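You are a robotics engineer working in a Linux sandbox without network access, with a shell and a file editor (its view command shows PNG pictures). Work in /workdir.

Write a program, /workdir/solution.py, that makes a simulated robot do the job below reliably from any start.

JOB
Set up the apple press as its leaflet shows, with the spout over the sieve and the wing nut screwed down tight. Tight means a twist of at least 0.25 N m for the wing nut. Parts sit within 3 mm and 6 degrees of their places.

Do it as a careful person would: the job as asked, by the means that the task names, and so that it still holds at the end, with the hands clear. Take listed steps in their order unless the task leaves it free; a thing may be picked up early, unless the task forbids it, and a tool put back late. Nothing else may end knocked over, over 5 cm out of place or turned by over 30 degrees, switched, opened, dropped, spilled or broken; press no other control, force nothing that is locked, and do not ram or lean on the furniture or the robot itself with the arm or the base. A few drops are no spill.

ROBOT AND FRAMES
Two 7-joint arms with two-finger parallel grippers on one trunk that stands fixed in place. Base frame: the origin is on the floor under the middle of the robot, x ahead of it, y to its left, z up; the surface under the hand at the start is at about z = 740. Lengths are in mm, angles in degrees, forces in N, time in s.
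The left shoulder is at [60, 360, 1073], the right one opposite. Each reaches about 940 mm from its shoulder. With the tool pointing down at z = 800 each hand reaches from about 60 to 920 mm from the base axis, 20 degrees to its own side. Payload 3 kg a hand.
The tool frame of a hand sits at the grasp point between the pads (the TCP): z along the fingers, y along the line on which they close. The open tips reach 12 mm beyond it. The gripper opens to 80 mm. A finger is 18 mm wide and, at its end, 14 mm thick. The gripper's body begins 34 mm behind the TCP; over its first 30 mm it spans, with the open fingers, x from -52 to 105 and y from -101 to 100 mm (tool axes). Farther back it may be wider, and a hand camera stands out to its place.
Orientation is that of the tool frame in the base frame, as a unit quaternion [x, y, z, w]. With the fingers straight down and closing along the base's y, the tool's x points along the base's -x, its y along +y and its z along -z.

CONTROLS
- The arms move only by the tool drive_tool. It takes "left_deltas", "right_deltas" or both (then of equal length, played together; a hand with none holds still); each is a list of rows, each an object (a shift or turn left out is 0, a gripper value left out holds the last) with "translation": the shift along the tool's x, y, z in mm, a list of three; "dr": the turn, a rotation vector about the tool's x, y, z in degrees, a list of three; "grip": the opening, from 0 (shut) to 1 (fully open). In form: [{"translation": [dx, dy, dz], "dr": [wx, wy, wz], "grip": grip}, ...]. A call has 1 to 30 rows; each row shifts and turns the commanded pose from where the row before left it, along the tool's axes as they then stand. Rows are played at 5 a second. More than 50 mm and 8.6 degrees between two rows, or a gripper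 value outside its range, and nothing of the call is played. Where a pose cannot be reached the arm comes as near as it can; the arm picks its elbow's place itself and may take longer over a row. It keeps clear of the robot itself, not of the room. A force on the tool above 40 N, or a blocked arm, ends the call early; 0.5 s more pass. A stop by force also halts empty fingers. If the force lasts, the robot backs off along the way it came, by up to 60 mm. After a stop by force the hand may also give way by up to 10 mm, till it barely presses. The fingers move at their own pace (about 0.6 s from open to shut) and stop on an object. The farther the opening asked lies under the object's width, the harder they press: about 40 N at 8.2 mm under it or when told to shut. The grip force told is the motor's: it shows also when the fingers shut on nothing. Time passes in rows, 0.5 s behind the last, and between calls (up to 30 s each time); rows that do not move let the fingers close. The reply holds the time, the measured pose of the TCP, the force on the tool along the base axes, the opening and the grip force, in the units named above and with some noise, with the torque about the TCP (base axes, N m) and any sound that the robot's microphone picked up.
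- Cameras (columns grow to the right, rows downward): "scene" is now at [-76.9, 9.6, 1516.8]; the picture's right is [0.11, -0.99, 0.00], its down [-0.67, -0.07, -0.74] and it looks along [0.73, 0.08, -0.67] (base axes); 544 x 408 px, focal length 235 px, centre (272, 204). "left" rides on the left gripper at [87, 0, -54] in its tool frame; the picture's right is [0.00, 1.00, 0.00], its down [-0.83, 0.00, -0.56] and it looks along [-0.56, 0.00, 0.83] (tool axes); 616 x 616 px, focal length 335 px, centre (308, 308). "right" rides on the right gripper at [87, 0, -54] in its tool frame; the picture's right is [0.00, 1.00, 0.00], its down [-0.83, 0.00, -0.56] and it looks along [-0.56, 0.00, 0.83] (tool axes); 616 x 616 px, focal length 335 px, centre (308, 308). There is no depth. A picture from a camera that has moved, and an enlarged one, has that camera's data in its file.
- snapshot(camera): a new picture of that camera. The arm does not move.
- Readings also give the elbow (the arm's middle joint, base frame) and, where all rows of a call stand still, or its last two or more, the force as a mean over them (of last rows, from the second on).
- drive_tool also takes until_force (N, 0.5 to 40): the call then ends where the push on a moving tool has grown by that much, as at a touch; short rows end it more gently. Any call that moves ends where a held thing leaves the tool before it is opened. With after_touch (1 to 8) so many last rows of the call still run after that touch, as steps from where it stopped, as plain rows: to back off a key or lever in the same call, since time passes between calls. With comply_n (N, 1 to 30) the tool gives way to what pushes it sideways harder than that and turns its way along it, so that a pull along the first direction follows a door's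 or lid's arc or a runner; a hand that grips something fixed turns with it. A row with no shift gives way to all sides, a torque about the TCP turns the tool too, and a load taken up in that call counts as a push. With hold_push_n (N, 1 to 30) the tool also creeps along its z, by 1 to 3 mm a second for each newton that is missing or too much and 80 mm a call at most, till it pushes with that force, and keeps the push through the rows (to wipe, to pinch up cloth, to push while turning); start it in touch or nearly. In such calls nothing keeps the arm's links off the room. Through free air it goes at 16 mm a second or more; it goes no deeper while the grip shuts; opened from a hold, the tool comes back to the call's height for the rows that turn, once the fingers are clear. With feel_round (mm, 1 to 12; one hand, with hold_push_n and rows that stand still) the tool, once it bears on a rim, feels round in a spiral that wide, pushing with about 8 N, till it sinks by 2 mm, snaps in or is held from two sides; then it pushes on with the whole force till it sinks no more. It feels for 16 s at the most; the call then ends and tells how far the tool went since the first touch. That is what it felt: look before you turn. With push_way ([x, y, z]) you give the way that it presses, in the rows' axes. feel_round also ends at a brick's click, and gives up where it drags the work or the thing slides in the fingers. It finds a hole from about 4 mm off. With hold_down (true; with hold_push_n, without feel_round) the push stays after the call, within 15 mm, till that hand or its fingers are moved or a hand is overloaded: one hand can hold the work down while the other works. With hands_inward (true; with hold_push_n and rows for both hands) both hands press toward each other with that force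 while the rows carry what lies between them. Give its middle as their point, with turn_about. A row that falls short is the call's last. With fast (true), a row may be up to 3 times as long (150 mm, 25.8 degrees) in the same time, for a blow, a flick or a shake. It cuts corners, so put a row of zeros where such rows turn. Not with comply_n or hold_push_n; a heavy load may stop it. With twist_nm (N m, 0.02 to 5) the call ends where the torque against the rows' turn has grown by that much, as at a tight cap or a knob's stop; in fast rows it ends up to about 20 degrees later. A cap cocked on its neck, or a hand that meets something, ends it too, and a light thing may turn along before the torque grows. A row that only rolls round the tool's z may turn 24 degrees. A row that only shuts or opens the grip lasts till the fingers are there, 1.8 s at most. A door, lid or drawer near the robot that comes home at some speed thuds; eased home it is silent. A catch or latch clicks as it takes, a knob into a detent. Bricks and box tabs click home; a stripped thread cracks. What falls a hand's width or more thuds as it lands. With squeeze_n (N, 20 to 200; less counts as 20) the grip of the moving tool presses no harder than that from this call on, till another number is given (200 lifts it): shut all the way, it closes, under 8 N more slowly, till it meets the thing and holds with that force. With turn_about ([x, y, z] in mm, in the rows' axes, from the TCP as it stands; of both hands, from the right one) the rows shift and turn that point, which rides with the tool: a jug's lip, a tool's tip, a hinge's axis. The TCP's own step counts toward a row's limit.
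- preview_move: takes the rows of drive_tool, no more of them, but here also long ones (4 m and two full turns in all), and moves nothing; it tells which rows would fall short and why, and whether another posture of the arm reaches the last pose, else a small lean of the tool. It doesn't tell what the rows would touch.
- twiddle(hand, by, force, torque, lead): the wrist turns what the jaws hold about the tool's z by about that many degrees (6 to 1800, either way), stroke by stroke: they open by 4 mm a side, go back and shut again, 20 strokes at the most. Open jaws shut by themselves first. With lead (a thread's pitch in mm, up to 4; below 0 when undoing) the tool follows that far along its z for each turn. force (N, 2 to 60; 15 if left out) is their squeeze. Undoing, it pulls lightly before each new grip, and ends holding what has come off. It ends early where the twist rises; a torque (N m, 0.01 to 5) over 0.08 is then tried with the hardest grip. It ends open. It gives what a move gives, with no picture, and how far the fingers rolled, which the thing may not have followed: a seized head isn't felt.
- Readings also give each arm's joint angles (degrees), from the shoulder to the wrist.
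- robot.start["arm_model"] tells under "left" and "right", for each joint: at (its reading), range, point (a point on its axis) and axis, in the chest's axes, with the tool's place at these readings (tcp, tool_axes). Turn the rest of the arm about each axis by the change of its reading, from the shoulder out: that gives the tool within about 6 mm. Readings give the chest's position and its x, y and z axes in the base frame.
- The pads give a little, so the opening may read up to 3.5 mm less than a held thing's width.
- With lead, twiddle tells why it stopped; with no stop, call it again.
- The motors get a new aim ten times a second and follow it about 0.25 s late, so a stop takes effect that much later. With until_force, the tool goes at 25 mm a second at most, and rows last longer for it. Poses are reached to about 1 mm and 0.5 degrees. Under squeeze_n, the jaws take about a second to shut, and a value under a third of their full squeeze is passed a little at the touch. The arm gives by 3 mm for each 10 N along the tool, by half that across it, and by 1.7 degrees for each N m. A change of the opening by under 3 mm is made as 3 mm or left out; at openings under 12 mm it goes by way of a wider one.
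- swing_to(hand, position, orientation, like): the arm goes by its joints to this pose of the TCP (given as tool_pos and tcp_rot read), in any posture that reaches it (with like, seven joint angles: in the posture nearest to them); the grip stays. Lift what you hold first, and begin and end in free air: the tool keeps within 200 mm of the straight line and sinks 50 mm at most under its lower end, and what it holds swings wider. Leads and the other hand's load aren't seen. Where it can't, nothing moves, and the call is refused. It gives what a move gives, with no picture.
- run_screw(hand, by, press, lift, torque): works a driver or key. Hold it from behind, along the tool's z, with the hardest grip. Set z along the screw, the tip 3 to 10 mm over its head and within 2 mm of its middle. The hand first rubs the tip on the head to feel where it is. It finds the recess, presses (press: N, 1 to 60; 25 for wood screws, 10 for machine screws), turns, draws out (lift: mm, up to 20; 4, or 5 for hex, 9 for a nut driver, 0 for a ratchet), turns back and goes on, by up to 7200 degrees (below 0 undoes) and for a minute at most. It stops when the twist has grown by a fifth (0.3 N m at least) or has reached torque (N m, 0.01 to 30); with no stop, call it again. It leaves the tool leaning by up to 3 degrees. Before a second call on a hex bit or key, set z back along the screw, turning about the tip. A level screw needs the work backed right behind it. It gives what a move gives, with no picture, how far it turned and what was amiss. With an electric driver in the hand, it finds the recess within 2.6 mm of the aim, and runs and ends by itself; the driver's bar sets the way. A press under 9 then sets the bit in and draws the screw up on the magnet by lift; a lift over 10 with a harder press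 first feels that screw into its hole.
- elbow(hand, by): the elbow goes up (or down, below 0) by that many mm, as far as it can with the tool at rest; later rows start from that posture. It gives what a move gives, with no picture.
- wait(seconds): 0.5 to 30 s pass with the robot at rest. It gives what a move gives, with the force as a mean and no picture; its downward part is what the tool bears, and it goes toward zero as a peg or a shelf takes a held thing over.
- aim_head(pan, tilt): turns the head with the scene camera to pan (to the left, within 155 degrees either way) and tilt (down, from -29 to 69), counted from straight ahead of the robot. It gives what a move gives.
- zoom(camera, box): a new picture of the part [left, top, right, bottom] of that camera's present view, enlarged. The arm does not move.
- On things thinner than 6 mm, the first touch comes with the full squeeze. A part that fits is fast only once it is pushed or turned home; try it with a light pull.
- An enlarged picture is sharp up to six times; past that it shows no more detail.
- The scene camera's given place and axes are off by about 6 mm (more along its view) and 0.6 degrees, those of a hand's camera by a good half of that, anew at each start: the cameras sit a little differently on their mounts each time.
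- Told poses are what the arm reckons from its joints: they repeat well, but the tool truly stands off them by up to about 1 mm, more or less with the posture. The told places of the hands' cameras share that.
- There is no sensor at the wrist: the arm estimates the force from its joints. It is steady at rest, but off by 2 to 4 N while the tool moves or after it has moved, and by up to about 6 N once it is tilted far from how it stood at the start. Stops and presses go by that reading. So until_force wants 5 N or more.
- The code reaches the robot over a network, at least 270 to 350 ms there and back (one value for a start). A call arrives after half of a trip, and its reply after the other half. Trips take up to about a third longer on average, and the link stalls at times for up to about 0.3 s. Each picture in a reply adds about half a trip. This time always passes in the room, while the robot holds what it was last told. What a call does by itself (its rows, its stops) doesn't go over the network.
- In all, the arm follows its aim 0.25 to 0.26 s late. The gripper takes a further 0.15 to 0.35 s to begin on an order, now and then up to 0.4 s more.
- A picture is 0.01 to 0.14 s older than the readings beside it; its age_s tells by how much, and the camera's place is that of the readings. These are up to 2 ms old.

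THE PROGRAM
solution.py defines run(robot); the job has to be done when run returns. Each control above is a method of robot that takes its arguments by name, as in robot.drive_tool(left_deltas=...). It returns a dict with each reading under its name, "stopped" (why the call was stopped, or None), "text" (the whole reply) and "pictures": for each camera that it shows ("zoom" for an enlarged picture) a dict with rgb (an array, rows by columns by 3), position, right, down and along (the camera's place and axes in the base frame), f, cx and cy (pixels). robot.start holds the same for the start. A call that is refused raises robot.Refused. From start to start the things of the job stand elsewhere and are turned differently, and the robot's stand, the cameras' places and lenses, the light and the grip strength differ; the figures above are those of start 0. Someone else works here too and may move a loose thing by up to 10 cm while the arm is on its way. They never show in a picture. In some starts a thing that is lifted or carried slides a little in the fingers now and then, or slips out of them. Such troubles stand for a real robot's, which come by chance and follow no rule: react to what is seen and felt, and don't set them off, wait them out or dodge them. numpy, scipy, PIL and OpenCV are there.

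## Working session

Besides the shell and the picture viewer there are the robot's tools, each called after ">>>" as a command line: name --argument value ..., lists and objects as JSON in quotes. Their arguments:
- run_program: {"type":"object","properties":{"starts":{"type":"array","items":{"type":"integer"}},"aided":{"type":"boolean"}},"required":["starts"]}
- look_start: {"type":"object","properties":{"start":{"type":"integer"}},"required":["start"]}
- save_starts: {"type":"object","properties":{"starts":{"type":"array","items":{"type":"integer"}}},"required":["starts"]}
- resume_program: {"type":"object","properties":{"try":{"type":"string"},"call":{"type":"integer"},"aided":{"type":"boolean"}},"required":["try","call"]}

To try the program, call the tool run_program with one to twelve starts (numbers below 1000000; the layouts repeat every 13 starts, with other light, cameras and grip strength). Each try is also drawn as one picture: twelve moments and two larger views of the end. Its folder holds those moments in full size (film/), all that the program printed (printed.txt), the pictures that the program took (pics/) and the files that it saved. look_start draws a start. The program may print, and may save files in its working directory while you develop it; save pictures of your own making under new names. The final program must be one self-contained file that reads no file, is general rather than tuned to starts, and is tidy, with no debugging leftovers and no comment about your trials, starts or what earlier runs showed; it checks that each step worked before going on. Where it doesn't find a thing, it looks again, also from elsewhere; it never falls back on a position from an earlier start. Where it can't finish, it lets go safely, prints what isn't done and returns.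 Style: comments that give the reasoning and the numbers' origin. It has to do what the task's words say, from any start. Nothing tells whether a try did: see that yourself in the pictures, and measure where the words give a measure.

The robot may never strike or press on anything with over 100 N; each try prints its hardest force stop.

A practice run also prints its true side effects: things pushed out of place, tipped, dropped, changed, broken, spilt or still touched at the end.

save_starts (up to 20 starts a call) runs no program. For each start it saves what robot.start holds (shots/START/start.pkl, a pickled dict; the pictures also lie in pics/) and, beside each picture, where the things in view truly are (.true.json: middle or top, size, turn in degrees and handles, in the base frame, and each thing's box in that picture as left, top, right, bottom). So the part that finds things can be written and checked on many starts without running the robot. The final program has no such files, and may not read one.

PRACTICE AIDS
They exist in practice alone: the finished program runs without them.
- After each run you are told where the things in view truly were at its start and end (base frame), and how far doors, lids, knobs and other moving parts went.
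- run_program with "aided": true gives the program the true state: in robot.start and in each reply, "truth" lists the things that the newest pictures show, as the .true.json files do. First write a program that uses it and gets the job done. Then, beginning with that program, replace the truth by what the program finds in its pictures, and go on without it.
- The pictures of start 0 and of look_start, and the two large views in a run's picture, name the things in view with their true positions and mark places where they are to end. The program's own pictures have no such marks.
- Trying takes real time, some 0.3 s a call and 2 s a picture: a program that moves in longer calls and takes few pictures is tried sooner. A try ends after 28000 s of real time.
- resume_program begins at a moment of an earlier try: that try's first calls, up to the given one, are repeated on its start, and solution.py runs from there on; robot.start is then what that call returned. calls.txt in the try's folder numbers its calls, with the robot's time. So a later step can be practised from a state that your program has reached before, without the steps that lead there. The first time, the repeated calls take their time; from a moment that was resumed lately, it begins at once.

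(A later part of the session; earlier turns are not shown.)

```bash
cd /workdir; sed -n 1,520p src/g_job.py
```

```text
# ======================================================================================
# The job, in three layers: moving and looking, planning, and handling.
# ======================================================================================
def aim(target, bearing, elevation, distance, flipped=False):
    """The tool's pose at which its camera looks at the target along this bearing, and down by this elevation.
    With the fingers straight down, the camera looks down by 55.8 degrees."""
    if flipped:
        T = turn((bearing + 180) * EZ) @ turn((180 - elevation - 55.8) * EY) @ DOWN
    else:
        T = turn(bearing * EZ) @ turn((elevation - 55.8) * EY) @ DOWN
    camera = T @ CAMERA
    return shift(*(np.array(target) - camera[:3, 2] * distance - camera[:3, 3])) @ T


def table_views(arm):
    """Two looks at the arm's half of the table from the robot's side, and two from straight above its far part."""
    s = arm.sign
    return [aim((700, s * 420, TABLE_Z), 0, 75, 450), aim((700, s * 120, TABLE_Z), -s * 15, 75, 450),
            aim((800, s * 100, TABLE_Z), s * 20, 90, 450, True), aim((830, s * 400, TABLE_Z), s * 20, 90, 450, True)]


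Shot = namedtuple("Shot", "picture tool opening")
Move = namedtuple("Move", "cost arm thing grasp source goal")  # source, goal: the part's pose before and after
NUT_SEAT = 247.2  # the plate's top above the table
TOUCH = 7.0  # N; the force reading wanders by up to 4
SEEN = 0.45  # a thing is there if this share of its edges is found
BAG_TILT = 50.0  # a bag that is held by its ends can be brought so near to upright before the gripper's body is down


def by_its_ends(thing, grasp):
    return thing.kind is BAG and abs(grasp.pose[2, 1]) > 0.9


def passing(step, place):
    """Where a part comes down over its place: one with a notch keeps 5 mm further off the spindle's tip."""
    return place @ shift(y=5) if step.kind in (BAG, BOARD) else place


class Scene:
    """What is known of the table, and the moves that keep it known."""

    def __init__(self, robot):
        self.link = Link(robot)
        self.arms = [Arm(self.link, side) for side in ("left", "right")]
        self.things, self.built = [], []  # built: the parts in their places, in the order of the steps
        self.stand = self.top = None
        self.clutter = np.zeros((1, 3))

    def press(self):
        """The parts of the finished press."""
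        return [Thing(step.kind, self.stand.pose @ step.place) for step in STEPS]

    def room(self, without=None, finished=False):
        """What is in the way; if asked, with the finished press."""
        things = self.things + (self.press() if finished else [])
        return Room(np.vstack([self.clutter] + [t.points for t in things if t is not without and t.pose is not None]), self.top)

    def known(self):
        return [(t.kind.shape, t.pose) for t in self.things if t.pose is not None]

    def near(self, pose, without=None):
        """The things that may hide something at this pose."""
        return [(t.kind.shape, t.pose) for t in self.things
                if t is not without and t.pose is not None and norm(t.pose[:2, 3] - pose[:2, 3]) < 250]

    def loose(self):
        return [t for t in self.things if t is not self.stand and t not in self.built]

    def travel(self, arm, goal, opening=None):
        for other in self.arms:
            if other is not arm and norm(difference(other.home, other.pose)) > 10:
                self.follow_route(other, other.home)
        self.follow_route(arm, goal, opening)

    def route(self, arm, goal, opening=None):
        load = apply(arm.grip, arm.held.kind.shape.skin[::4]) if arm.held else None
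        return find_route(arm, arm.pose, arm.reading("joint angles")[6], goal, max(opening or 0, arm.opening),
                          self.room(arm.held), load)

    def follow_route(self, arm, goal, opening=None):
        way = self.route(arm, goal, opening)
        if way is None:
            raise Trouble(f"the {arm.side} hand has no free way")
        stopped = arm.drive(way, 25 if arm.held else 45, opening=opening, rest=1)  # gently with a load
        if stopped:
            raise Trouble(f"the {arm.side} hand was stopped on its way: {stopped}")
        if norm(difference(goal, arm.pose)) > 12:
            raise Trouble(f"the {arm.side} hand fell short")
        if goal is arm.home and not arm.held and arm.drift > 15:
            arm.regain_posture()
        elif goal[2, 3] > TABLE_Z + TIP_Z:
            arm.raise_elbow()

    def shoot(self, arm, points=None):
        """A picture by the hand's camera, enlarged to these points if there are any."""
        if points is None:
            picture = self.link.call("snapshot", camera=arm.side)["pictures"][arm.side]
        else:
            lens = self.link.robot.start["pictures"][arm.side]
            local = apply(inv(arm.pose @ arm.mount), points)
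            pixels = local[:, :2] / local[:, 2:] * lens["f"] + (lens["cx"], lens["cy"])
            size = len(lens["rgb"])
            side = int(np.clip(np.ptp(pixels, axis=0).max() + 40, size / 4, size))
            left, top = np.clip((pixels.min(0) + pixels.max(0) - side) / 2, 0, size - side).astype(int).tolist()
            picture = self.link.call("zoom", camera=arm.side, box=[left, top, left + side, top + side])["pictures"]["zoom"]
        camera = pose_of([picture["right"], picture["down"], picture["along"]], picture["position"])
        return Shot(picture, camera @ inv(CAMERA), arm.opening)

    @staticmethod
    def view_of(arm, shot):
        return hand_view(shot.picture, shift(*arm.offset) @ shot.tool, arm.mount, shot.opening)

    def look(self, arm):
        return self.view_of(arm, self.shoot(arm))

    def visit(self, arm, poses, points=None):
        """Yields a shot from each of these poses that the hand can get to."""
        for pose in poses:
            try:
                self.travel(arm, pose)
            except Trouble:
                continue
            if points is not None:
                self.link.call("wait", seconds=0.5)  # an enlarged picture would show the arm still settling
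            yield self.shoot(arm, points)

    def overview(self):
        return [self.view_of(arm, shot) for arm in self.arms for shot in self.visit(arm, table_views(arm))]

    def still_there(self, thing, views):
        others = [(shape, pose) for shape, pose in self.known() if pose is not thing.pose]
        good = best_views(thing.kind, thing.pose, views, others)[:3]
        return fit(thing.kind.shape, thing.pose, good, (2, 2, 1, 0.5, 0.5, 2), others)[1] > SEEN

    def survey(self):
        """Finds the stand, calibrates both hand cameras on it, and finds the parts and what else is in the way."""
        for arm in self.arms:
            arm.drive([raised(arm.pose, arm.home[2, 3] - arm.pose[2, 3]), arm.home])
        shots = []
        for aside in (0, -70):
            for arm in self.arms:
                shots += [(arm, shot) for shot in self.visit(arm, shift(aside, aside * arm.sign) @ table_views(arm))]
            views = [self.view_of(*shot) for shot in shots]
            found = detect(STAND, views, table_map(views), [], 1, together=1, rise=5)
            if found:
                break
        else:
            raise Trouble("the stand was not found")
        self.stand = Thing(STAND, flat_pose(*found[0][:2, 3], TABLE_Z, yaw_of(found[0])))
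        self.things = [self.stand] + [Thing(kind) for kind in PARTS for _ in range(kind.count)]
        for arm in self.arms[::-1]:
            self.calibrate(arm, [shot for taker, shot in shots if taker is arm])
        views = [self.view_of(*shot) for shot in shots]
        self.top = table_map(views)
        for kind in PARTS:
            poses = detect(kind, views, self.within_reach(), self.known(), kind.count)
            for thing, pose in zip([t for t in self.things if t.kind is kind], poses):
                thing.pose = pose
        for thing in self.things:
            if thing.pose is None:
                self.search(thing)
        self.clutter = clutter(views, self.top, self.known())

    def calibrate(self, arm, wide_shots):
        """Looks at the stand from four sides.  A camera that is off its told place would see it move."""
        middle = apply(self.stand.pose, (-30, 0, 60))
        poses = [aim(middle, arm.sign * bearing, elevation, distance)
                 for bearing, elevation, distance in ((40, 70, 360), (-20, 56, 380), (-90, 60, 380), (-140, 80, 360))]
        shots, offsets = list(wide_shots), []
        for shot in self.visit(arm, poses, self.stand.points):
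            shots.append(shot)
            offsets.append(arm.pose[:3, 3] - shot.tool[:3, 3])
        arm.offset = np.mean(offsets or [arm.offset], 0)
        arm.mount, arm.stand, share = calibrate([(self.view_of(arm, shot), shift(*arm.offset) @ shot.tool)
                                                 for shot in shots], self.stand.pose)
        if share < 0.5:
            raise Trouble(f"the {arm.side} camera could not be calibrated")
        self.stand.pose = arm.stand

    def within_reach(self):
        """The cells of the table on which a part may lie: the arms reach 940."""
        far = np.min([norm(grid(*AREA) - arm.shoulder[:2]) for arm in self.arms], 0)
        return self.top & (far < 960).reshape(self.top.shape)

    def look_around(self, spot, points=None):
        """The nearer arm, and up to four of its views of a spot from different sides, enlarged to the points if any."""
        target = np.r_[spot[:2], TABLE_Z + (120 if norm(spot[:2] - self.stand.pose[:2, 3]) < 120 else 30)]
        arm = min(self.arms, key=lambda a: norm(a.shoulder - target))
        bearing = heading(target - arm.shoulder)
        sides = [(-65, 62), (0, 62), (65, 62), (0, 90), (35, 50), (-35, 50), (0, 45)]
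        poses = [aim(target, bearing + aside, elevation, 370, elevation == 90) for aside, elevation in sides]
        return arm, [self.view_of(arm, shot) for shot in itertools.islice(self.visit(arm, poses, points), 4)]

    def find_at(self, kind, spot, views, last_seen):
        """Looks for a part in views of a spot: as it was last seen, resting nearby, in its place, then lying anyhow.
        Returns its pose, or None."""
        known, nearby = self.known(), self.top & (norm(grid(*AREA) - spot[:2]) < 200).reshape(self.top.shape)
        guesses = ([] if last_seen is None else [last_seen]) + detect(kind, views, nearby, known, 1)
        guesses += [t.pose for t in self.press()[len(self.built):][:1] if t.kind is kind and norm((t.middle - spot)[:2]) < 150]
        found = [(None, 0.0)] + [settle(kind, T, views, known) for T in guesses]
        # Up to half of a model's edges meet some edge by chance, so the search widens unless clearly more are found.
        for tilts, enough in (((0, 22.5), 0.7), (np.arange(45, 181, 22.5), 0.6)):
            if max(merit for _, merit in found) < enough:
                found.append(find_fallen(kind, views, spot, known, tilts))
        pose, merit = max(found, key=lambda entry: entry[1])
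        return pose if merit > SEEN else None

    def confirm(self, thing, pose):
        """Checks a find in enlarged views, which also tell a thing from its like turned over: by the edges found, less
        those missed.  Returns the arm that saw it, or None."""
        kind, known, guess = thing.kind, self.known(), Thing(thing.kind, pose)
        arm, views = self.look_around(guess.middle, guess.middle + 1.4 * (guess.points - guess.middle))
        found = [settle(kind, T, views, known) for T in spun(kind, pose, [0 * EX, 180 * pose[:3, 0], 180 * pose[:3, 1]]) if views]
        found = [(edge_count(kind.shape, T, views) * (merit - SEEN), T) for T, merit in found if merit > SEEN]
        thing.pose = max(found, key=lambda entry: entry[0], default=(0, None))[1]
        return arm if found else None

    def search(self, thing):
        """Looks for a part where it was last seen, then wherever its colour shows.  Returns the arm that saw it."""
        spots, tried = [] if thing.pose is None else [thing.middle], []
        last_seen, thing.pose = thing.pose, None  # it is no longer in the way there
        for wide in (False, True):
            if wide:
                likely = likely_places(thing.kind, self.overview(), self.within_reach(), self.known(), 3)
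                spots = [apply(T, thing.kind.shape.middle) for T in likely] + [self.stand.middle]
            for spot in spots:
                if all(norm((spot - other)[:2]) > 60 for other in tried):
                    tried.append(spot)
                    views = self.look_around(spot)[1]
                    pose = self.find_at(thing.kind, spot, views, None if wide else last_seen) if len(views) > 1 else None
                    arm = pose is not None and self.confirm(thing, pose)
                    if arm:
                        return arm
        raise Trouble(f"a {thing.kind.name} was not found")


class Planner(Scene):
    """Chooses hands, grasps and moves.  A cost of 1 is about that of a strained posture or a narrow gap."""

    def __init__(self, robot):
        super().__init__(robot)
        self.mishaps = Counter()  # by arm and grasp

    @contextmanager
    def supposing(self, things):
        """Lets plans be made as if only these things were there."""
        real, self.things = self.things, things
        try:
            yield
        finally:
            self.things = real

    def over_stand(self, thing):
        """Whether a loose part lies where the press is built."""
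        local = apply(inv(self.stand.pose), thing.points)
        return ((local[:, 2] > 17) & ((norm(local[:, :2]) < 85) | (norm(local[:, :2] - (RING_X, 0)) < 45))).any()

    def lift_for(self, thing):
        """How far a part has to go straight up: over the spindle's tip, if it lies on the press."""
        if norm((thing.middle - self.stand.pose[:3, 3])[:2]) > 70:
            return LOOK_HEIGHT
        return max(LOOK_HEIGHT, TABLE_Z + TIP_Z + 25 - thing.points[:, 2].min())

    def rate(self, arm, thing, grasps, poses, lift, room):
        """Moves that have the hand on a thing at the best of these poses, one for each grasp."""
        return [Move(cost + 0.4 * self.mishaps[arm, id(grasp)] ** 2, arm, thing, grasp, T, T)
                for grasp, cost, T in zip(grasps, *rate_grasps(arm, grasps, poses, lift, room))]

    def departures(self, arm, thing, table=GRASPS):
        return self.rate(arm, thing, table[thing.kind.name], turns_of(thing.kind, thing.pose), self.lift_for(thing), self.room())

    def arrivals(self, arm, thing, step, grasps):
        pose = raised(arm.stand @ step.place, step.drop)
        return self.rate(arm, thing, grasps, turns_of(thing.kind, pose), step.over - step.drop, self.room(thing))

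    @staticmethod
    def joined(starts, ends):
        """The moves from each start to the end with the same grasp."""
        return [a._replace(cost=a.cost + b.cost + a.grasp.cost, goal=b.goal) for a, b in zip(starts, ends)]
< truncated lines 280-289 >
... elsewhere):
        """Places on the table with room for a thing, the handiest for these arms first."""
        radius = norm((thing.kind.shape.skin - thing.kind.shape.middle)[:, :2]).max()
        cells, room = grid(*AREA), self.room(None if elsewhere else thing, finished=True)
        air, inside = cKDTree(room.points[:, :2]).query(cells)[0] - radius, room.inside_edge(cells) - radius
        # A hand works best about 600 from its shoulder, with air around the thing, and away from the table's edge.
        cost = sum(np.abs(norm(cells - arm.shoulder[:2]) - 600) for arm in arms)
        cost += 3 * np.maximum(0, 70 - air) + 3 * np.maximum(0, 90 - inside)
        cost[(air < 14) | (inside < 15)] = np.inf
        spots = []
        while len(spots) < 4 and np.isfinite(cost.min()):
            spots.append(cells[cost.argmin()])
            cost[norm(cells - spots[-1]) < 90] = np.inf
        return spots

    @staticmethod
    def landings(kind, attitude, spots):
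        """The poses in which a thing, held in this attitude and turned about the vertical, touches the table at the spots."""
        down = shift(*-apply(attitude, kind.shape.middle)[:2], -apply(attitude, kind.shape.skin)[:, 2].min()) @ attitude
        return [flat_pose(*spot, TABLE_Z, yaw) @ down for spot in spots for yaw in range(0, 360, 30)]

    def plan_detour(self, starts, ends):
        """The cheapest move to a spot on the table from which the part can be brought to one of the ends."""
        moves = []
        for first, second in itertools.product(self.arms, self.arms):
            before, after = (self.best_few([m for m in some if m.arm is arm]) for some, arm in ((starts, first), (ends, second)))
            if not before or not after:
                continue
            thing = before[0].thing
            before, room = [m for m in before if m.thing is thing], self.room(thing)
            least = sum(m[0].cost + m[0].grasp.cost for m in (before, after))
            for pose in self.landings(thing.kind, thing.kind.rest, self.free_spots(thing, (first, second), False)):
                if moves and self.cheapest(moves).cost < least + 1.0:
                    break
                there = self.cheapest(self.joined(
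                    before, self.rate(first, thing, [m.grasp for m in before], [pose], LOOK_HEIGHT, room)))
                on = there and self.cheapest(self.joined(
                    self.rate(second, thing, [m.grasp for m in after], turns_of(thing.kind, pose), LOOK_HEIGHT, room), after))
                if on:
                    moves.append(there._replace(cost=there.cost + on.cost))
        return self.cheapest(moves)

    def plan_landing(self, start):
        """The move on from this start to a free spot.  What the hand can't turn upright it sets down tilted,
        so that it tips the rest of the way, or at least comes to lie better for the next try."""
        arm, thing, kind = start.arm, start.thing, start.thing.kind
        spots, room, now = self.free_spots(thing, [arm], True), self.room(thing), slant(kind, start.source)
        if by_its_ends(thing, start.grasp):
            # It is set on the edge of its bottom, and the hand needs room to go on from there: see stand_up.
            poses = [T for T in self.landings(BAG, turn(-np.sign(start.grasp.pose[1, 2]) * BAG_TILT * EX), spots)
                     if room.air_on_way(shift(*-90 * T[:2, 2]) @ T @ start.grasp.pose, start.grasp, LOOK_HEIGHT)]
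            return poses and self.cheapest(self.joined([start], self.rate(arm, thing, [start.grasp], poses, LOOK_HEIGHT, room)))
        attitudes = [kind.rest, start.source]
        if now > FALLEN:
            closing = unit((start.source @ start.grasp.pose)[:3, 1] * (1, 1, 0))
            attitudes += [turn(angle * closing) @ start.source for angle in span(130, 10)]
            attitudes += [turn((x, y, 0)) @ kind.rest for tilt in range(10, 51, 8) for x, y in arc(tilt)]
        for fall in (0, 30)[:1 + (kind is PLATE)] if spots else ():  # let go from higher up, the hand can lean further
            options = []
            for attitude in attitudes:
                tool = raised(self.landings(kind, attitude, spots[:1])[0], fall) @ start.grasp.pose
                if over_table(tool, hand_boxes(opening_for(start.grasp))).min() > 1:
                    final = toppled(kind, attitude)
                    if slant(kind, final) < max(now - FALLEN, FALLEN):
                        options.append((slant(kind, final) / 5 + tilt_of(final @ inv(attitude)) / 10 + fall / 10, attitude))
            for cost, attitude in sorted(options, key=lambda option: option[0])[:10]:
                poses = raised(self.landings(kind, attitude, spots), fall)
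                move = self.cheapest(self.joined([start], self.rate(arm, thing, [start.grasp], poses, LOOK_HEIGHT, room)))
                if move:
                    return move._replace(cost=move.cost + cost)
        return None

    def pushing_starts(self, arm, thing, way):
        """The best holds from which to push a thing this way.  It may veer off or tip, so these cost more than a drag."""
        points, centre = thing.points, thing.points.mean(0)
        behind = centre + way * (((points - centre) @ way).min() - 20)
        behind[2] = max(TABLE_Z + 3, points[:, 2].max() - 34)  # the gripper's body, 46 behind the tips, passes over it
        pushes = [press._replace(beside=True) for press in presses_at([behind], thing.pose)]
        return [m._replace(cost=m.cost + 6)
                for m in self.best_few(self.rate(arm, thing, pushes, [thing.pose], LOOK_HEIGHT, self.room()))]

    @staticmethod
    def free_lengths(points, way, room):
        """How far a thing can slide this way, drawing away from its neighbours and staying on the table."""
        lengths, brink = [], min(30, room.inside_edge(points).min())
        for length in (50, 100, 150):
            gone = np.linspace(0, length, 11)
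            air = np.array([room.tree.query(points + way * by)[0].min() for by in gone])
            if (air > np.minimum(8, air[0] - 1.5 + 0.15 * gone)).all() and room.inside_edge(points + way * length).min() >= brink:
                lengths.append(length)
        return lengths

    def plan_drag(self, thing):
        """The cheapest straight drag or push after which a hand can take the thing, or else has it nearer."""
        moves, room, finished = [], self.room(thing), self.room(thing, finished=True)
        points, grasps = thing.points[::3], (ALL_GRASPS if thing.fallen else GRASPS)[thing.kind.name]
        if points[:, 2].min() > TABLE_Z + 4:
            return None
        # What is tall or has fallen over would tip, roll or jam under the fingers, and is not dragged by its top.
        low = thing.kind in (BLOCK, BOARD, NUT) and not thing.fallen
        on_top = {arm: self.best_few(self.departures(arm, thing, PRESSES)) if low else [] for arm in self.arms}
        for way in np.c_[arc(1.0, count=20), np.zeros(20)]:
            lengths = self.free_lengths(points, way, room)
            for arm in self.arms if lengths else ():
                starts = on_top[arm] or self.pushing_starts(arm, thing, way)
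                for length in lengths:
                    poses = [shift(*way * length * part) for part in (0.33, 0.67, 1)]
                    move = next((m for m in starts if all(
                        self.cheapest(self.rate(arm, thing, [m.grasp], [T @ m.source], LOOK_HEIGHT, room)) for T in poses)), None)
                    if move:
                        goal = poses[-1] @ move.source
                        after = self.rate(arm, thing, grasps, turns_of(thing.kind, goal), LOOK_HEIGHT, finished)
                        off_reach = abs(norm((goal[:3, 3] - arm.shoulder)[:2]) - 600)
                        after = min(20 + off_reach / 50, *(m.cost + m.grasp.cost for m in after))
                        moves.append(move._replace(cost=move.cost + after + length / 100, goal=goal))
        return self.cheapest(moves)

    def plan_tipping(self, thing):
        """A board that lies aslant on its batten offers no hold.  A short drag on its top edge tips it the other way."""
        points = thing.points
        top = points[points[:, 2] > points[:, 2].max() - 2].mean(0)
        presses = [Grasp(inv(thing.pose) @ flat_pose(*top + 15 * EZ, yaw) @ DOWN, 0, 0, 0) for yaw in range(0, 360, 30)]
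        room = self.room()
        move = self.cheapest(m for arm in self.arms for m in self.rate(arm, thing, presses, [thing.pose], LOOK_HEIGHT, room))
        pull = 22 * unit((top - points.mean(0)) * (1, 1, 0))  # past its balance, which is 13 away
        return move and move._replace(goal=shift(*pull) @ move.source)

    def handiest_starts(self, thing):
        table = GRASPS if lean_of(thing.kind, thing.pose) < 10 else ALL_GRASPS
        return [m for arm in self.arms for m in self.best_few(self.departures(arm, thing, table), 16)]

    def plan_turning(self, start):
        """The move on from this start that leaves a fallen thing lying as it does, but so that it can be righted."""
        arm, thing, room = start.arm, start.thing, self.room(start.thing)
        ends = [self.rate(arm, thing, [start.grasp], [pose], LOOK_HEIGHT, room)[0]
                for pose in self.landings(thing.kind, start.source, self.free_spots(thing, [arm], False)[:1])]
        for move in self.best_few(self.joined([start] * len(ends), ends), 12):
            moved = Thing(thing.kind, move.goal)
            with self.supposing([moved if t is thing else t for t in self.things]):
                if any(map(self.plan_landing, self.handiest_starts(moved))):
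                    return move
        return None

    def plan_aside(self, thing):
        """The cheapest move of a thing to somewhere handier, by any means."""
        starts = self.handiest_starts(thing)
        move = self.cheapest(map(self.plan_landing, starts))
        if not move and starts and thing.fallen:
            move = self.plan_turning(self.cheapest(starts))
        if not move and thing.kind is BOARD and 110 < tilt_of(thing.pose) < 165:
            move = self.plan_tipping(thing)
        return move or self.plan_drag(thing)

    def plan_clearing(self, thing):
        """A move that takes a neighbour out of the way to a thing."""
        for other in sorted(self.loose(), key=lambda t: norm(t.middle - thing.middle))[1:5]:
            with self.supposing([t for t in self.things if t is not other]):
                helps = self.plan_aside(thing)
            move = helps and self.plan_aside(other)
            if move:
                return move
        return None

    def plan_fetch(self):
        """An early move of a part that the hands could hardly get at past the press when its turn has come."""
        for thing in self.loose():
            last = max(k for k, step in enumerate(STEPS) if step.kind is thing.kind)
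            with self.supposing([self.stand, thing] + self.press()[:last]):
                later = min(m.cost + m.grasp.cost for arm in self.arms for m in self.departures(arm, thing))
                stuck = np.isinf(later) and not self.plan_drag(thing)
            move = self.plan_aside(thing) if later > 4 else None
            if move and (stuck or move.cost < later - 1):
                return move
            move = stuck and self.plan_clearing(thing)
            if move:
                return move
        return None

    def plan_truing(self, thing, cage, way):
        """The move that shifts the cage, or a bag in it, this way.  The cage's wall does the pushing; but it would turn
        a bag that has to go along its flat side, which is therefore dragged by its top."""
        along, across = np.abs(way @ thing.pose[:3, :2])
        if thing.kind is BAG and along > max(across, 1.8):
            move = self.cheapest(m for arm in self.arms for m in self.departures(arm, thing, PRESSES))
            return move and move._replace(goal=shift(*way + 2 * unit(way)) @ move.source)  # the bag leans, the arm gives
        square = [T for T in turns_of(CAGE, cage.pose) if abs(T[:3, 0] @ unit(way)) > 0.75]  # or the cage would swivel
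        return self.cheapest(self.best_few(
            m for arm in self.arms for m in self.rate(arm, cage, RIM_HOLDS, square, self.lift_for(cage), self.room()))[:1])

    def plan_step(self, step):
        """The next move toward this step, and whether it ends in the step's place."""
        things = [t for t in self.loose() if t.kind is step.kind]
        strays = sorted(filter(self.over_stand, self.loose()), key=lambda t: -t.points[:, 2].max())
        if len(strays) > 1 or strays and strays[0] not in things:
            return self.plan_aside(strays[0]), False
        fetch = not strays and step.kind is PAN and self.plan_fetch()
        if fetch:
            return fetch, False
        things, starts, ends, direct = strays or things, [], [], []
        # A nut that has landed on its hub is already the way up that the spindle wants.
        table = ALL_GRASPS if step.kind is NUT and tilt_of(things[0].pose) < FALLEN else GRASPS
        ready = [t for t in things if table is ALL_GRASPS or not t.fallen]
        for arm in self.arms:
            arrivals = self.arrivals(arm, things[0], step, table[step.kind.name])
            ends += arrivals
            for thing in ready:
                departures = self.departures(arm, thing, table)
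                starts += departures
                direct += self.joined(departures, arrivals)
        move = self.cheapest(direct)
        detour = self.plan_detour(starts, ends) if not move or move.cost > 4 else None
        if move and not (detour and detour.cost + 1 < move.cost):
            return move, True
        return detour or self.cheapest(map(self.plan_aside, things)) or self.cheapest(map(self.plan_clearing, things)), False

    def plan(self, step):
        """Like plan_step, but with free ways to the part and on to its goal."""
        for _ in range(12):
            move, final = self.plan_step(step)
            if not move:
                break
            arm, thing, grasp = move.arm, move.thing, move.grasp
            start, opening = move.source @ grasp.pose, opening_for(grasp)
            end = (raised(passing(step, move.goal), step.over - step.drop) if final else raised(move.goal, HOVER)) @ grasp.pose
            load, q7 = apply(inv(grasp.pose), thing.kind.shape.skin[::4]), arm.chain.postures(start[None])[0][0, 6]
            if (self.route(arm, backed(start, grasp.back, self.lift_for(thing)), opening)
                    and (not grasp.width or find_route(arm, raised(start, 30), q7, end, opening, self.room(thing), load))):
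                return move, final
            self.mishaps[arm, id(grasp)] += 8
        if self.built and self.built[-1].kind is CAGE and any(map(self.over_stand, self.loose())):
            self.built.pop()  # what has sunk into the cage can be reached once the cage is off
        for arm in self.arms:
```

```bash
cd /workdir; sed -n 520,980p src/g_job.py
```

```text
        for arm in self.arms:
            arm.margin = 0.0  # the next plan may be tighter
        raise Trouble(f"no hand can get at a {step.kind.name}")


class Job(Planner):
    def __init__(self, robot):
        super().__init__(robot)
        self.move, self.tight, self.flaws = None, False, []
        self.checks = 0  # how often the bag that went in last may still be looked at and trued up

    def approach(self, move):
        """Looks at the thing from above its grasp, and goes on to 4 mm short of the grasp, which it returns."""
        arm, thing, grasp = move.arm, move.thing, move.grasp
        height = self.lift_for(thing)
        self.travel(arm, backed(move.source @ grasp.pose, grasp.back, height), opening_for(grasp))
        pose, share = locate(thing.kind, move.source, [self.look(arm)], 6, 6, self.near(move.source, thing))
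        if share < SEEN:
            raise Trouble(f"a {thing.kind.name} was not where it had been")
        thing.pose, tool = pose, pose @ grasp.pose
        last = [backed(tool, grasp.back), backed(tool, 4)] if grasp.back else [raised(tool, 4)]
        if arm.drive([backed(tool, grasp.back, height - 20), *last], until_force=TOUCH):
            raise Trouble(f"the fingers met something on their way to a {thing.kind.name}")
        return tool

    def close_on(self, move, look=True):
        arm, thing, grasp = move.arm, move.thing, move.grasp
        tool = self.approach(move)
        if arm.drive([tool], until_force=TOUCH) and norm((tool - arm.pose)[:3, 3]) > 5.5:
            raise Trouble(f"the fingers met something on their way to a {thing.kind.name}")
        arm.drive([], opening=0, rest=1)
        arm.held, arm.grasp, arm.grip = thing, grasp, inv(arm.pose) @ thing.pose
        if not arm.holding or arm.opening > grasp.width + 4 or look and self.measure_grip(arm, True) < SEEN:
            self.let_go(arm, thing.pose, self.lift_for(thing))
            raise Trouble(f"the fingers did not close on a {thing.kind.name} as they should")

    def lift(self, arm, height):
        """Lifts the held thing with a light pull.  One that is stuck is let go where it was."""
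        thing, start = arm.held, arm.pose
        if arm.drive([raised(start, height)], until_force=2 * TOUCH):
            arm.drive([start], until_force=TOUCH)
            self.let_go(arm, arm.pose @ arm.grip, self.lift_for(thing))
            raise Trouble(f"a {thing.kind.name} is stuck")

    def take(self, move):
        self.close_on(move)
        self.lift(move.arm, self.lift_for(move.thing) if self.over_stand(move.thing) else 30)

    def measure_grip(self, arm, closed_now=False):
        """Finds how the thing sits in the fingers, and returns the share of its edges found.  One picture says little
        about its distance, so the pose that was measured on the table counts until the picture plainly differs."""
        if not arm.holding:
            return 0.0
        shape, shot = arm.held.kind.shape, self.shoot(arm)
        views, tool = [self.view_of(arm, shot)], shift(*arm.offset) @ shot.tool
        others, last = self.near(tool, arm.held), tool @ arm.grip
        # Closing centres a thing and squares it to the pads; after that it can only slide and turn between them,
        # and sag and swivel if it is held by a thin wall.
        sag = 1.0 if arm.grasp.width < 10 else 0.1
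        spread = (0.12, 0.7, 0.12, 0.5, 0.2, 0.7) if closed_now else (0.12, 0.1, 0.12, sag, 0.3, sag)
        pose, share = fit(shape, last, views, spread, others, tool)
        if share < 0.8:
            angles = grid(span(21, 3), span(4.5 * sag, 1.5), span(9 * sag, 4.5))
            axes = np.array([tool[:3, 1], unit(np.cross(tool[:3, 1], EZ)), EZ])
            poses = [nudged(tool, np.r_[0, 0, 0, rotvec]) @ arm.grip for rotvec in angles @ axes]
            slides = grid(span(12, 1.5), [0], span(12, 1.5))
            slid = scan(shape, poses, slides @ tool[:3, :3].T, views, 1.0, others,
                        0.002 * norm(angles)[:, None] + 0.004 * norm(slides))
            slid, better = fit(shape, slid, views, (1, 0.3, 1, max(2 * sag, 0.3), 2, max(2 * sag, 0.3)), others, tool)
            better *= min(1.0, edge_count(shape, slid, views, others) / max(edge_count(shape, pose, views, others), 1) + 0.2)
            if better > share + 0.15:
                pose, share = slid, better
        if arm.held.kind is BAG and share < 0.87:  # its round side lets it twist every way
            twisted, better = max((settle(BAG, T, views, others) for T in (last, pose)), key=lambda entry: entry[1])
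            if better > max(share + 0.09, 0.8):
                pose, share = twisted, better
        if share > SEEN:
            arm.grip, arm.held.pose = inv(tool) @ pose, pose
        return share

    def check_grip(self, arm, goal, step):
        """Makes sure that the held thing still sits so that the hand can put it at the goal."""
        thing, name = arm.held, step.kind.name
        if self.measure_grip(arm) < (0.7 if step.drop else SEEN):  # what sinks out of reach can't be taken again
            raise Trouble(f"a {name} is not plainly seen in the fingers")
        if step.drop and arm.opening < arm.grasp.width - 2 and sum(self.mishaps.values()) < 2:  # worth a new grasp or two
            raise Trouble(f"a {name} is wedged askew between the fingers, and would spring aside")
        held_as, end = arm.grasp._replace(pose=inv(arm.grip)), raised(goal, step.drop)
        if norm(difference(held_as.pose, arm.grasp.pose)) > 5 and not self.cheapest(
                self.rate(arm, thing, [held_as], [end], step.over - step.drop, self.room(thing))):
            raise Trouble(f"a {name} has slid too far in the fingers")

    def bring(self, arm, goal, step):
        """Carries the held thing over the goal, and down to where it is about to go in."""
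        way = [raised(passing(step, goal), step.over), raised(passing(step, goal), step.entry), raised(goal, step.entry)]
        self.travel(arm, way[0] @ inv(arm.grip))
        self.check_grip(arm, goal, step)
        if arm.drive(way @ inv(arm.grip), until_force=TOUCH):
            raise Trouble(f"a {step.kind.name} met something on its way down")

    def insert(self, arm, goal, step):
        """Lowers the held thing to where the hand can let it go.  If it catches, it is tried 1 and 2 mm to each side."""
        for aside in np.vstack([(0, 0), arc(1.0, count=4), arc(2.0, 22, 382, 8)]):
            self.check_grip(arm, goal, step)
            tool = shift(*aside) @ goal @ inv(arm.grip)
            arm.drive([raised(tool, step.entry)], rest=1)
            before, height = np.inf, step.entry
            while height < before - 20:  # what was stopped after a good way has only rubbed
                arm.drive([raised(tool, step.drop or -2.5)], until_force=TOUCH)
                before, height = height, (arm.pose - tool)[2, 3]
                if height < step.drop + 1.5:
                    return
            arm.drive([raised(arm.pose, step.entry - height)], speed=10, rest=1)
        raise Trouble(f"a {step.kind.name} would not go in")

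    def put(self, move, step):
        """Takes a part to its place and checks it there.  The opening pads may flick a light part aside by 2 mm.
        Where nothing guides it, it is set anew if it is 1.3 off: the measuring and the nut's twist add up to 1 each."""
        arm, thing, goal = move.arm, move.thing, raised(move.goal, -step.drop)
        self.take(move)
        self.bring(arm, goal, step)
        for may_set_anew in (True, True, False) if thing.kind in (BOARD, BLOCK) else (False,):
            self.insert(arm, goal, step)
            if step.kind is NUT:  # it is held from the side, with one finger under its wing
                self.let_go(arm, goal, 0, BACK_OFF)
            else:
                self.let_go(arm, goal, step.over - step.drop)
            pose = self.measured(thing, [self.look(arm)])
            if pose is None or not (may_set_anew and 0.43 < self.misfit(arm, pose, step) < 1.3):
                break
            self.close_on(move._replace(source=pose))
            self.lift(arm, step.entry)
        if not self.accept(arm, thing, pose):
            raise Trouble(f"a {step.kind.name} does not seem to be in its place")

    @staticmethod
    def let_go(arm, pose, lift, back=0.0):
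        """Opens the fingers, and leaves the thing at this pose: along the fingers, then upward."""
        arm.held.pose, arm.held, back = pose, None, back or arm.grasp.back
        arm.drive([], opening=min(max(opening_for(arm.grasp), arm.opening + 6), FULL_OPENING), rest=2)
        if arm.drive([backed(arm.pose, back, height) for height in (0, lift)], until_force=TOUCH):
            raise Trouble("the fingers caught on something")

    def lay_down(self, arm, pose):
        """Sets the held thing on the table, with the hand as planned: one that has slid settles as it is let go."""
        thing, tool = arm.held, pose @ arm.grasp.pose
        self.travel(arm, raised(tool, HOVER))
        self.measure_grip(arm)
        planned, held = (apply(T, thing.kind.shape.skin)[:, 2].min() for T in (pose, tool @ arm.grip))
        arm.drive([raised(tool, planned - held - 2.5)], until_force=TOUCH)
        if by_its_ends(thing, arm.grasp) and tilt_of(pose) < BAG_TILT + 5:
            pose = self.stand_up(arm)
            self.let_go(arm, pose, LOOK_HEIGHT)
        else:
            self.let_go(arm, arm.pose @ arm.grip, LOOK_HEIGHT)
        self.see_resting(arm, thing, pose, 10)

    @staticmethod
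    def stand_up(arm):
        """A bag that stands on the edge of its bottom would fall back, as it balances at a tilt of about 33 degrees.
        The fingers open, and the upper one draws it on round that edge.  Returns the pose that the bag is left in."""
        bag = Thing(BAG, arm.pose @ arm.grip)
        arm.drive([], opening=FULL_OPENING, rest=2)
        edge = shift(*bag.points[bag.points[:, 2].argmin()])
        tip = max(apply(arm.pose, [(0, side * FULL_OPENING / 2, 12) for side in (1, -1)]), key=lambda point: point[2])
        axis = unit(np.cross(bag.pose[:3, 2], EZ))
        turns = [edge @ turn(angle * axis) @ inv(edge) for angle in np.linspace(0, tilt_of(bag.pose), 9)]
        # The fingertip rises a little off its circle, so that it never wedges the bag against the table.
        arm.drive([shift(*apply(T, tip) - tip + 0.6 * k * EZ) @ arm.pose for k, T in enumerate(turns)], until_force=2 * TOUCH)
        upright = turns[-1] @ bag.pose
        return raised(upright, TABLE_Z - upright[2, 3])

    def drag(self, move):
        arm, thing, tool = move.arm, move.thing, self.approach(move)
        pull = shift(*(move.goal - move.source)[:3, 3])
        if move.grasp.beside:
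            arm.drive([tool, pull @ tool], until_force=2 * TOUCH)
        elif arm.drive([raised(tool, -14)], until_force=TOUCH):
            arm.drive([pull @ arm.pose], 8, 3, hold_push_n=6, push_way=(-arm.pose[2, :3]).tolist())
        else:
            raise Trouble(f"the fingers did not meet a {thing.kind.name}")
        thing.pose = move.goal
        arm.drive([raised(arm.pose, self.lift_for(thing))], speed=20, rest=1)

    def see_resting(self, arm, thing, pose, within):
        """Finds a thing that was just left on the table at about this pose."""
        thing.pose, share = locate(thing.kind, pose, [self.look(arm)], within, 2 * within, self.near(pose, thing))
        if share < 0.6 or lean_of(thing.kind, pose) > 5:
            self.search(thing)

    @staticmethod
    def misfit(arm, pose, step):
        """How far a part is from its place, as a share of the 3 mm and 6 degrees that the task allows."""
        miss, middle = inv(arm.stand @ step.place) @ pose, step.kind.shape.middle
        if step.kind is NUT:  # it may be anywhere on its way down the thread
            miss = raised(miss, np.clip(-miss[2, 3], 0, step.place[2, 3] - NUT_SEAT))
        turned = wrap(yaw_of(miss), step.kind.period) if step.kind not in (BEAKER, SIEVE, CAGE, PLATE, NUT) else 0
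        return max(norm(apply(miss, middle) - middle) / 3, abs(turned) / 6, tilt_of(miss) / 6)

    def in_place(self, arm, pose, step):
        """A little is left for the error of measuring.  A bag, and the cage that it has sunk into, are trued up afterwards."""
        trued = step.kind is BAG or step.kind is CAGE and any(thing.kind is BAG for thing in self.built)
        return pose is not None and self.misfit(arm, pose, step) < (4 if trued else 0.87)

    def measured(self, thing, views):
        """The pose of a part on the press, or None if it isn't seen.  A block that has slid lengthwise still fits
        on its long edges, and a bag that has turned by a stitch on its seam, so these are tried, too."""
        others = self.near(thing.pose, thing)

        def fitted(T):
            return fit(thing.kind.shape, T, views, (2, 2, 0.7, 1, 1, 3), others)

        expected, best = fitted(thing.pose), fitted(locate(thing.kind, thing.pose, views, 14, 12, others)[0])
        pose, share = best if best[1] > expected[1] + 0.05 else expected
        if thing.kind is BAG:
            pose, share = max((fitted(pose @ turn(k * STITCH * EZ)) for k in (0, -1, 1)), key=lambda entry: entry[1])
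        return pose if share > SEEN else None

    def accept(self, arm, thing, pose):
        """Counts the next step as done if the part, seen at this pose, is in its place."""
        step = STEPS[len(self.built)]
        if thing.kind is not step.kind or not self.in_place(arm, pose, step):
            return False
        self.built.append(thing)
        self.mishaps.clear()
        for hand in self.arms:
            hand.margin = ARM_MARGIN
        self.checks = 4 if thing.kind is BAG else 0
        return True

    def true_up(self):
        """A bag may be kicked aside as it lands, and in the cage no finger fits beside it.  Measures the cage and the
        bags, and moves the worst of them if it is off its place by more than 0.62 of what is allowed."""
        steps = {thing: step for thing, step in zip(self.built, STEPS) if thing.kind in (CAGE, BAG)}
        cage, *bags = steps
        self.checks -= 1
        arm, views = self.look_around(cage.middle, cage.points)
        for thing in steps:
            pose = self.measured(thing, views)
            if pose is None:
                raise Trouble(f"a {thing.kind.name} is not seen in its place")
            thing.pose = pose
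        misfits = {thing: self.misfit(arm, thing.pose, step) for thing, step in steps.items()}
        worst = max(steps, key=misfits.get)
        miss = (apply(arm.stand @ steps[worst].place, worst.kind.shape.middle) - worst.middle) * (1, 1, 0)
        self.move = self.plan_truing(worst, cage, miss) if self.checks and misfits[worst] > 0.62 else None
        if not self.move:
            self.checks = 0
            if misfits[worst] > 0.95 and len(bags) == 1:
                self.built.pop()  # the bag has to come out again
            elif misfits[worst] > 0.95:
                self.flaws.append(f"a {worst.kind.name} is off its place, and no finger can move it")
        elif self.move.thing is cage:
            self.slide_cage(self.move, None if worst is cage else unit(miss))
        else:
            self.drag(self.move)

    def slide_cage(self, move, way):
        """Takes the cage by its wall, slides it this way against a bag by all its play, and brings it to the middle."""
        arm, cage = move.arm, move.thing
        self.close_on(move, look=False)
        centred = shift(*(arm.stand - cage.pose)[:2, 3]) @ cage.pose
        tool = centred @ move.grasp.pose
        if way is not None:
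            arm.drive([shift(*3.8 * way) @ tool], speed=2, rest=2)  # the cage has 2.8 of play, and the arm stays 1 short
        arm.creep_to(tool)
        self.let_go(arm, centred, self.lift_for(cage))

    def advance(self):
        """Does the next move."""
        self.move = None
        for arm in self.arms:
            if arm.drift > 60:
                self.travel(arm, arm.home)
        if self.checks and self.built and self.built[-1].kind is BAG:
            self.true_up()
            return
        if len(self.built) == len(STEPS):
            self.screw()
            return
        step = STEPS[len(self.built)]
        move, final = self.plan(step)
        self.move, arm, thing = move, move.arm, move.thing
        if not move.grasp.width:
            self.drag(move)
            self.see_resting(arm, thing, move.goal, 25)
        elif not final:
            self.take(move)
            self.lay_down(arm, move.goal)
        else:
            self.put(move, step)

    def empty_hand(self, arm):
        thing = arm.held
        thing.pose = arm.pose @ arm.grip
        if not arm.holding:
            arm.held = None
            return
        under_tip = TABLE_Z + TIP_Z - thing.points[:, 2].min()
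        if self.over_stand(thing) and under_tip > 0:
            self.lift(arm, under_tip + 10)
        move = self.plan_landing(Move(0.0, arm, thing, arm.grasp, arm.pose @ inv(arm.grasp.pose), None))
        free = move and self.route(arm, raised(move.goal @ arm.grasp.pose, HOVER))
        self.lay_down(arm, move.goal if free else self.move.source)

    def recover(self):
        """After a trouble: empties the hands and looks at everything again, first at the part that was handled."""
        for arm in self.arms:
            if arm.held:
                self.empty_hand(arm)
        handled = [thing for thing in self.loose() if self.move and thing is self.move.thing]
        for thing in handled:
            self.accept(self.search(thing), thing, thing.pose)
        views = self.overview()
        if not self.still_there(self.stand, views):
            self.find_stand(views)
        for thing in self.loose():
            if thing not in handled and (thing.pose is None or not self.still_there(thing, views)):
                self.accept(self.search(thing), thing, thing.pose)
        self.inspect()
        self.clutter = clutter(views, self.top, self.known())

    def follow_stand(self, push):
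        """Where the stand has been pushed, what is built on it has gone along."""
        for thing in [self.stand] + self.built:
            thing.pose = push @ thing.pose
        for arm in self.arms:
            arm.stand = push @ arm.stand

    def find_stand(self, views):
        """What is built on the stand hides much of it, so each guess is judged with that in place."""
        last = self.stand.pose
        for guess in likely_places(STAND, views, self.top, [], 3):
            pose = locate(STAND, guess, best_views(STAND, guess, views, ())[:1] or views, 18, 180)[0]
            self.follow_stand(pose @ inv(self.stand.pose))
            if self.still_there(self.stand, views):
                return
        self.follow_stand(last @ inv(self.stand.pose))

    def inspect(self):
        """Looks whether the stand and the parts that lie open on it are still in their places.  A part that is found
        elsewhere counts as loose again, and so do those of the later steps."""
        arm, views = self.look_around(self.stand.pose[:3, 3], np.vstack([t.points for t in [self.stand] + self.built]))
        pose, share = locate(STAND, arm.stand, views, 14, 8, self.near(arm.stand, self.stand))
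        if share > SEEN and norm(difference(pose, arm.stand)) > 1.5:  # less is the error of measuring
            self.follow_stand(pose @ inv(arm.stand))
        for k, (thing, step) in enumerate(zip(self.built, STEPS)):
            later = [t.kind for t in self.built[k + 1:]]
            if NUT in later or later.count(BAG) == 2:  # nothing comes out from under these
                continue
            place = thing.pose
            shown, whole = (edge_count(thing.kind.shape, place, views, hiding) for hiding in (self.near(place, thing), ()))
            if shown > 0.5 * whole and not self.in_place(arm, self.measured(thing, views), step):
                try:
                    if not self.in_place(self.search(thing), thing.pose, step):
                        del self.built[k:]
                        return
                except Trouble:
                    self.flaws.append(f"a {thing.kind.name} can't be made out on the press, though it is nowhere else")
                thing.pose = place

    def see_nut(self, arm, nut):
        """Finds the nut on the spindle under the hand.  Returns its height over the seat."""
        seated = flat_pose(*apply(arm.stand, NUT_SEAT * EZ), yaw_of(arm.pose @ DOWN))
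        views, others = [self.look(arm)], self.near(seated, nut)
        shifts = grid(span(1, 1), span(1, 1), np.arange(12))
        pose = scan(NUT.shape, spun(NUT, seated, np.outer(span(90, 3), EZ)), shifts, views, 1.0, others)
        pose, share = fit(NUT.shape, pose, views, (0.7, 0.7, 1, 0.01, 0.01, 5), others)
        if share < SEEN:
            raise Trouble("the nut is not seen on the spindle")
        nut.pose = pose
        return (pose - seated)[2, 3]

    def screw(self):
        """Runs the nut down with the half-open fingers as a spanner on its wings."""
        nut, tight = self.built[-1], False
        # Over the seat, the wings' tops come down from 50 to 40.  The fingertips are 12 under the TCP, the body 34 over it.
        above, astride = 72, 31

        def tool_at(arm, height, yaw):
            return flat_pose(*apply(arm.stand, (NUT_SEAT + height) * EZ), yaw) @ DOWN

        options = [(arm.chain.postures(tool_at(arm, above, yaw)[None])[1][0], arm, yaw)
                   for arm in self.arms for yaw in yaw_of(nut.pose) + np.array([0, 180])]
        _, arm, yaw = min(options, key=lambda option: option[0])
        self.travel(arm, tool_at(arm, above, yaw), 42)
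        for _ in range(20):  # 10 mm at a pitch of 1.75 make twelve half turns
            if arm.free_roll[1] > 180:
                arm.roll(-180)
            height = self.see_nut(arm, nut)
            if tight and height > 3:
                raise Trouble("the nut binds above its seat")
            if tight:
                self.tight = True
                return
            yaw = yaw_of(arm.pose @ DOWN)
            if abs(wrap(yaw_of(nut.pose) - yaw, 180)) > 15:
                yaw += wrap(yaw_of(nut.pose) - yaw, 180)
                arm.drive([tool_at(arm, above, yaw)])
            if arm.drive([tool_at(arm, astride, yaw)], until_force=TOUCH):
                raise Trouble("the fingers met the nut's wings")
            tight = arm.roll(arm.free_roll[0], 8, twist_nm=0.42) and self.feels_tight(arm)
            arm.roll(-45)  # back to the middle between the wings
            arm.drive([raised(arm.pose, above - astride)])
        raise Trouble("the nut does not get tight")

    @staticmethod
    def feels_tight(arm):
        """Turns on by small steps until the twist is plain at rest.  Its reading wanders by 0.2 N m."""
        for _ in range(8):
            arm.roll(2, rest=1)
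            if arm.reading("ft_torque")[2] > 0.55:
                return True
        return False

    def assemble(self):
        """Moves on until the nut is tight.  Gives up when the same trouble comes a fifth time at one step."""
        troubles, shaken = Counter(), False
        for _ in range(6 * len(STEPS)):
            try:
                if shaken:
                    self.recover()
                shaken = False
                self.advance()
            except Trouble as trouble:
                shaken = True
                troubles[len(self.built), str(trouble)] += 1
                if max(troubles.values()) == 5:
                    raise
                print(f"Looking again: {trouble}.")
                if self.move:
                    self.mishaps[self.move.arm, id(self.move.grasp)] += 1
            if self.tight:
                return
        raise Trouble("too many moves were needed")

    def withdraw(self):
        """Leaves the hands empty and clear.  What is still held is lowered until it rests, and let go there."""
        for arm in sorted(self.arms, key=lambda a: not a.held):
            try:
                if arm.held and arm.holding:
                    arm.drive([raised(arm.pose, TABLE_Z - arm.pose[2, 3])], until_force=TOUCH)
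                    self.let_go(arm, arm.pose @ arm.grip, LOOK_HEIGHT)
                arm.held = None
                self.follow_route(arm, arm.home)
            except Trouble as trouble:
                print(f"While withdrawing: {trouble}.")


def run(robot):
    job = Job(robot)
    try:
        job.survey()
        job.assemble()
        print("The press is set up and the nut is tight" + "".join(f"; but {flaw}" for flaw in job.flaws) + ".")
    except Trouble as trouble:
        undone = [f"placing a {step.kind.name}" for step in STEPS[len(job.built):]] + ["tightening the nut"]
        print(f"Giving up: {trouble}. Not done: {', '.join(undone)}.")
    job.withdraw()
```

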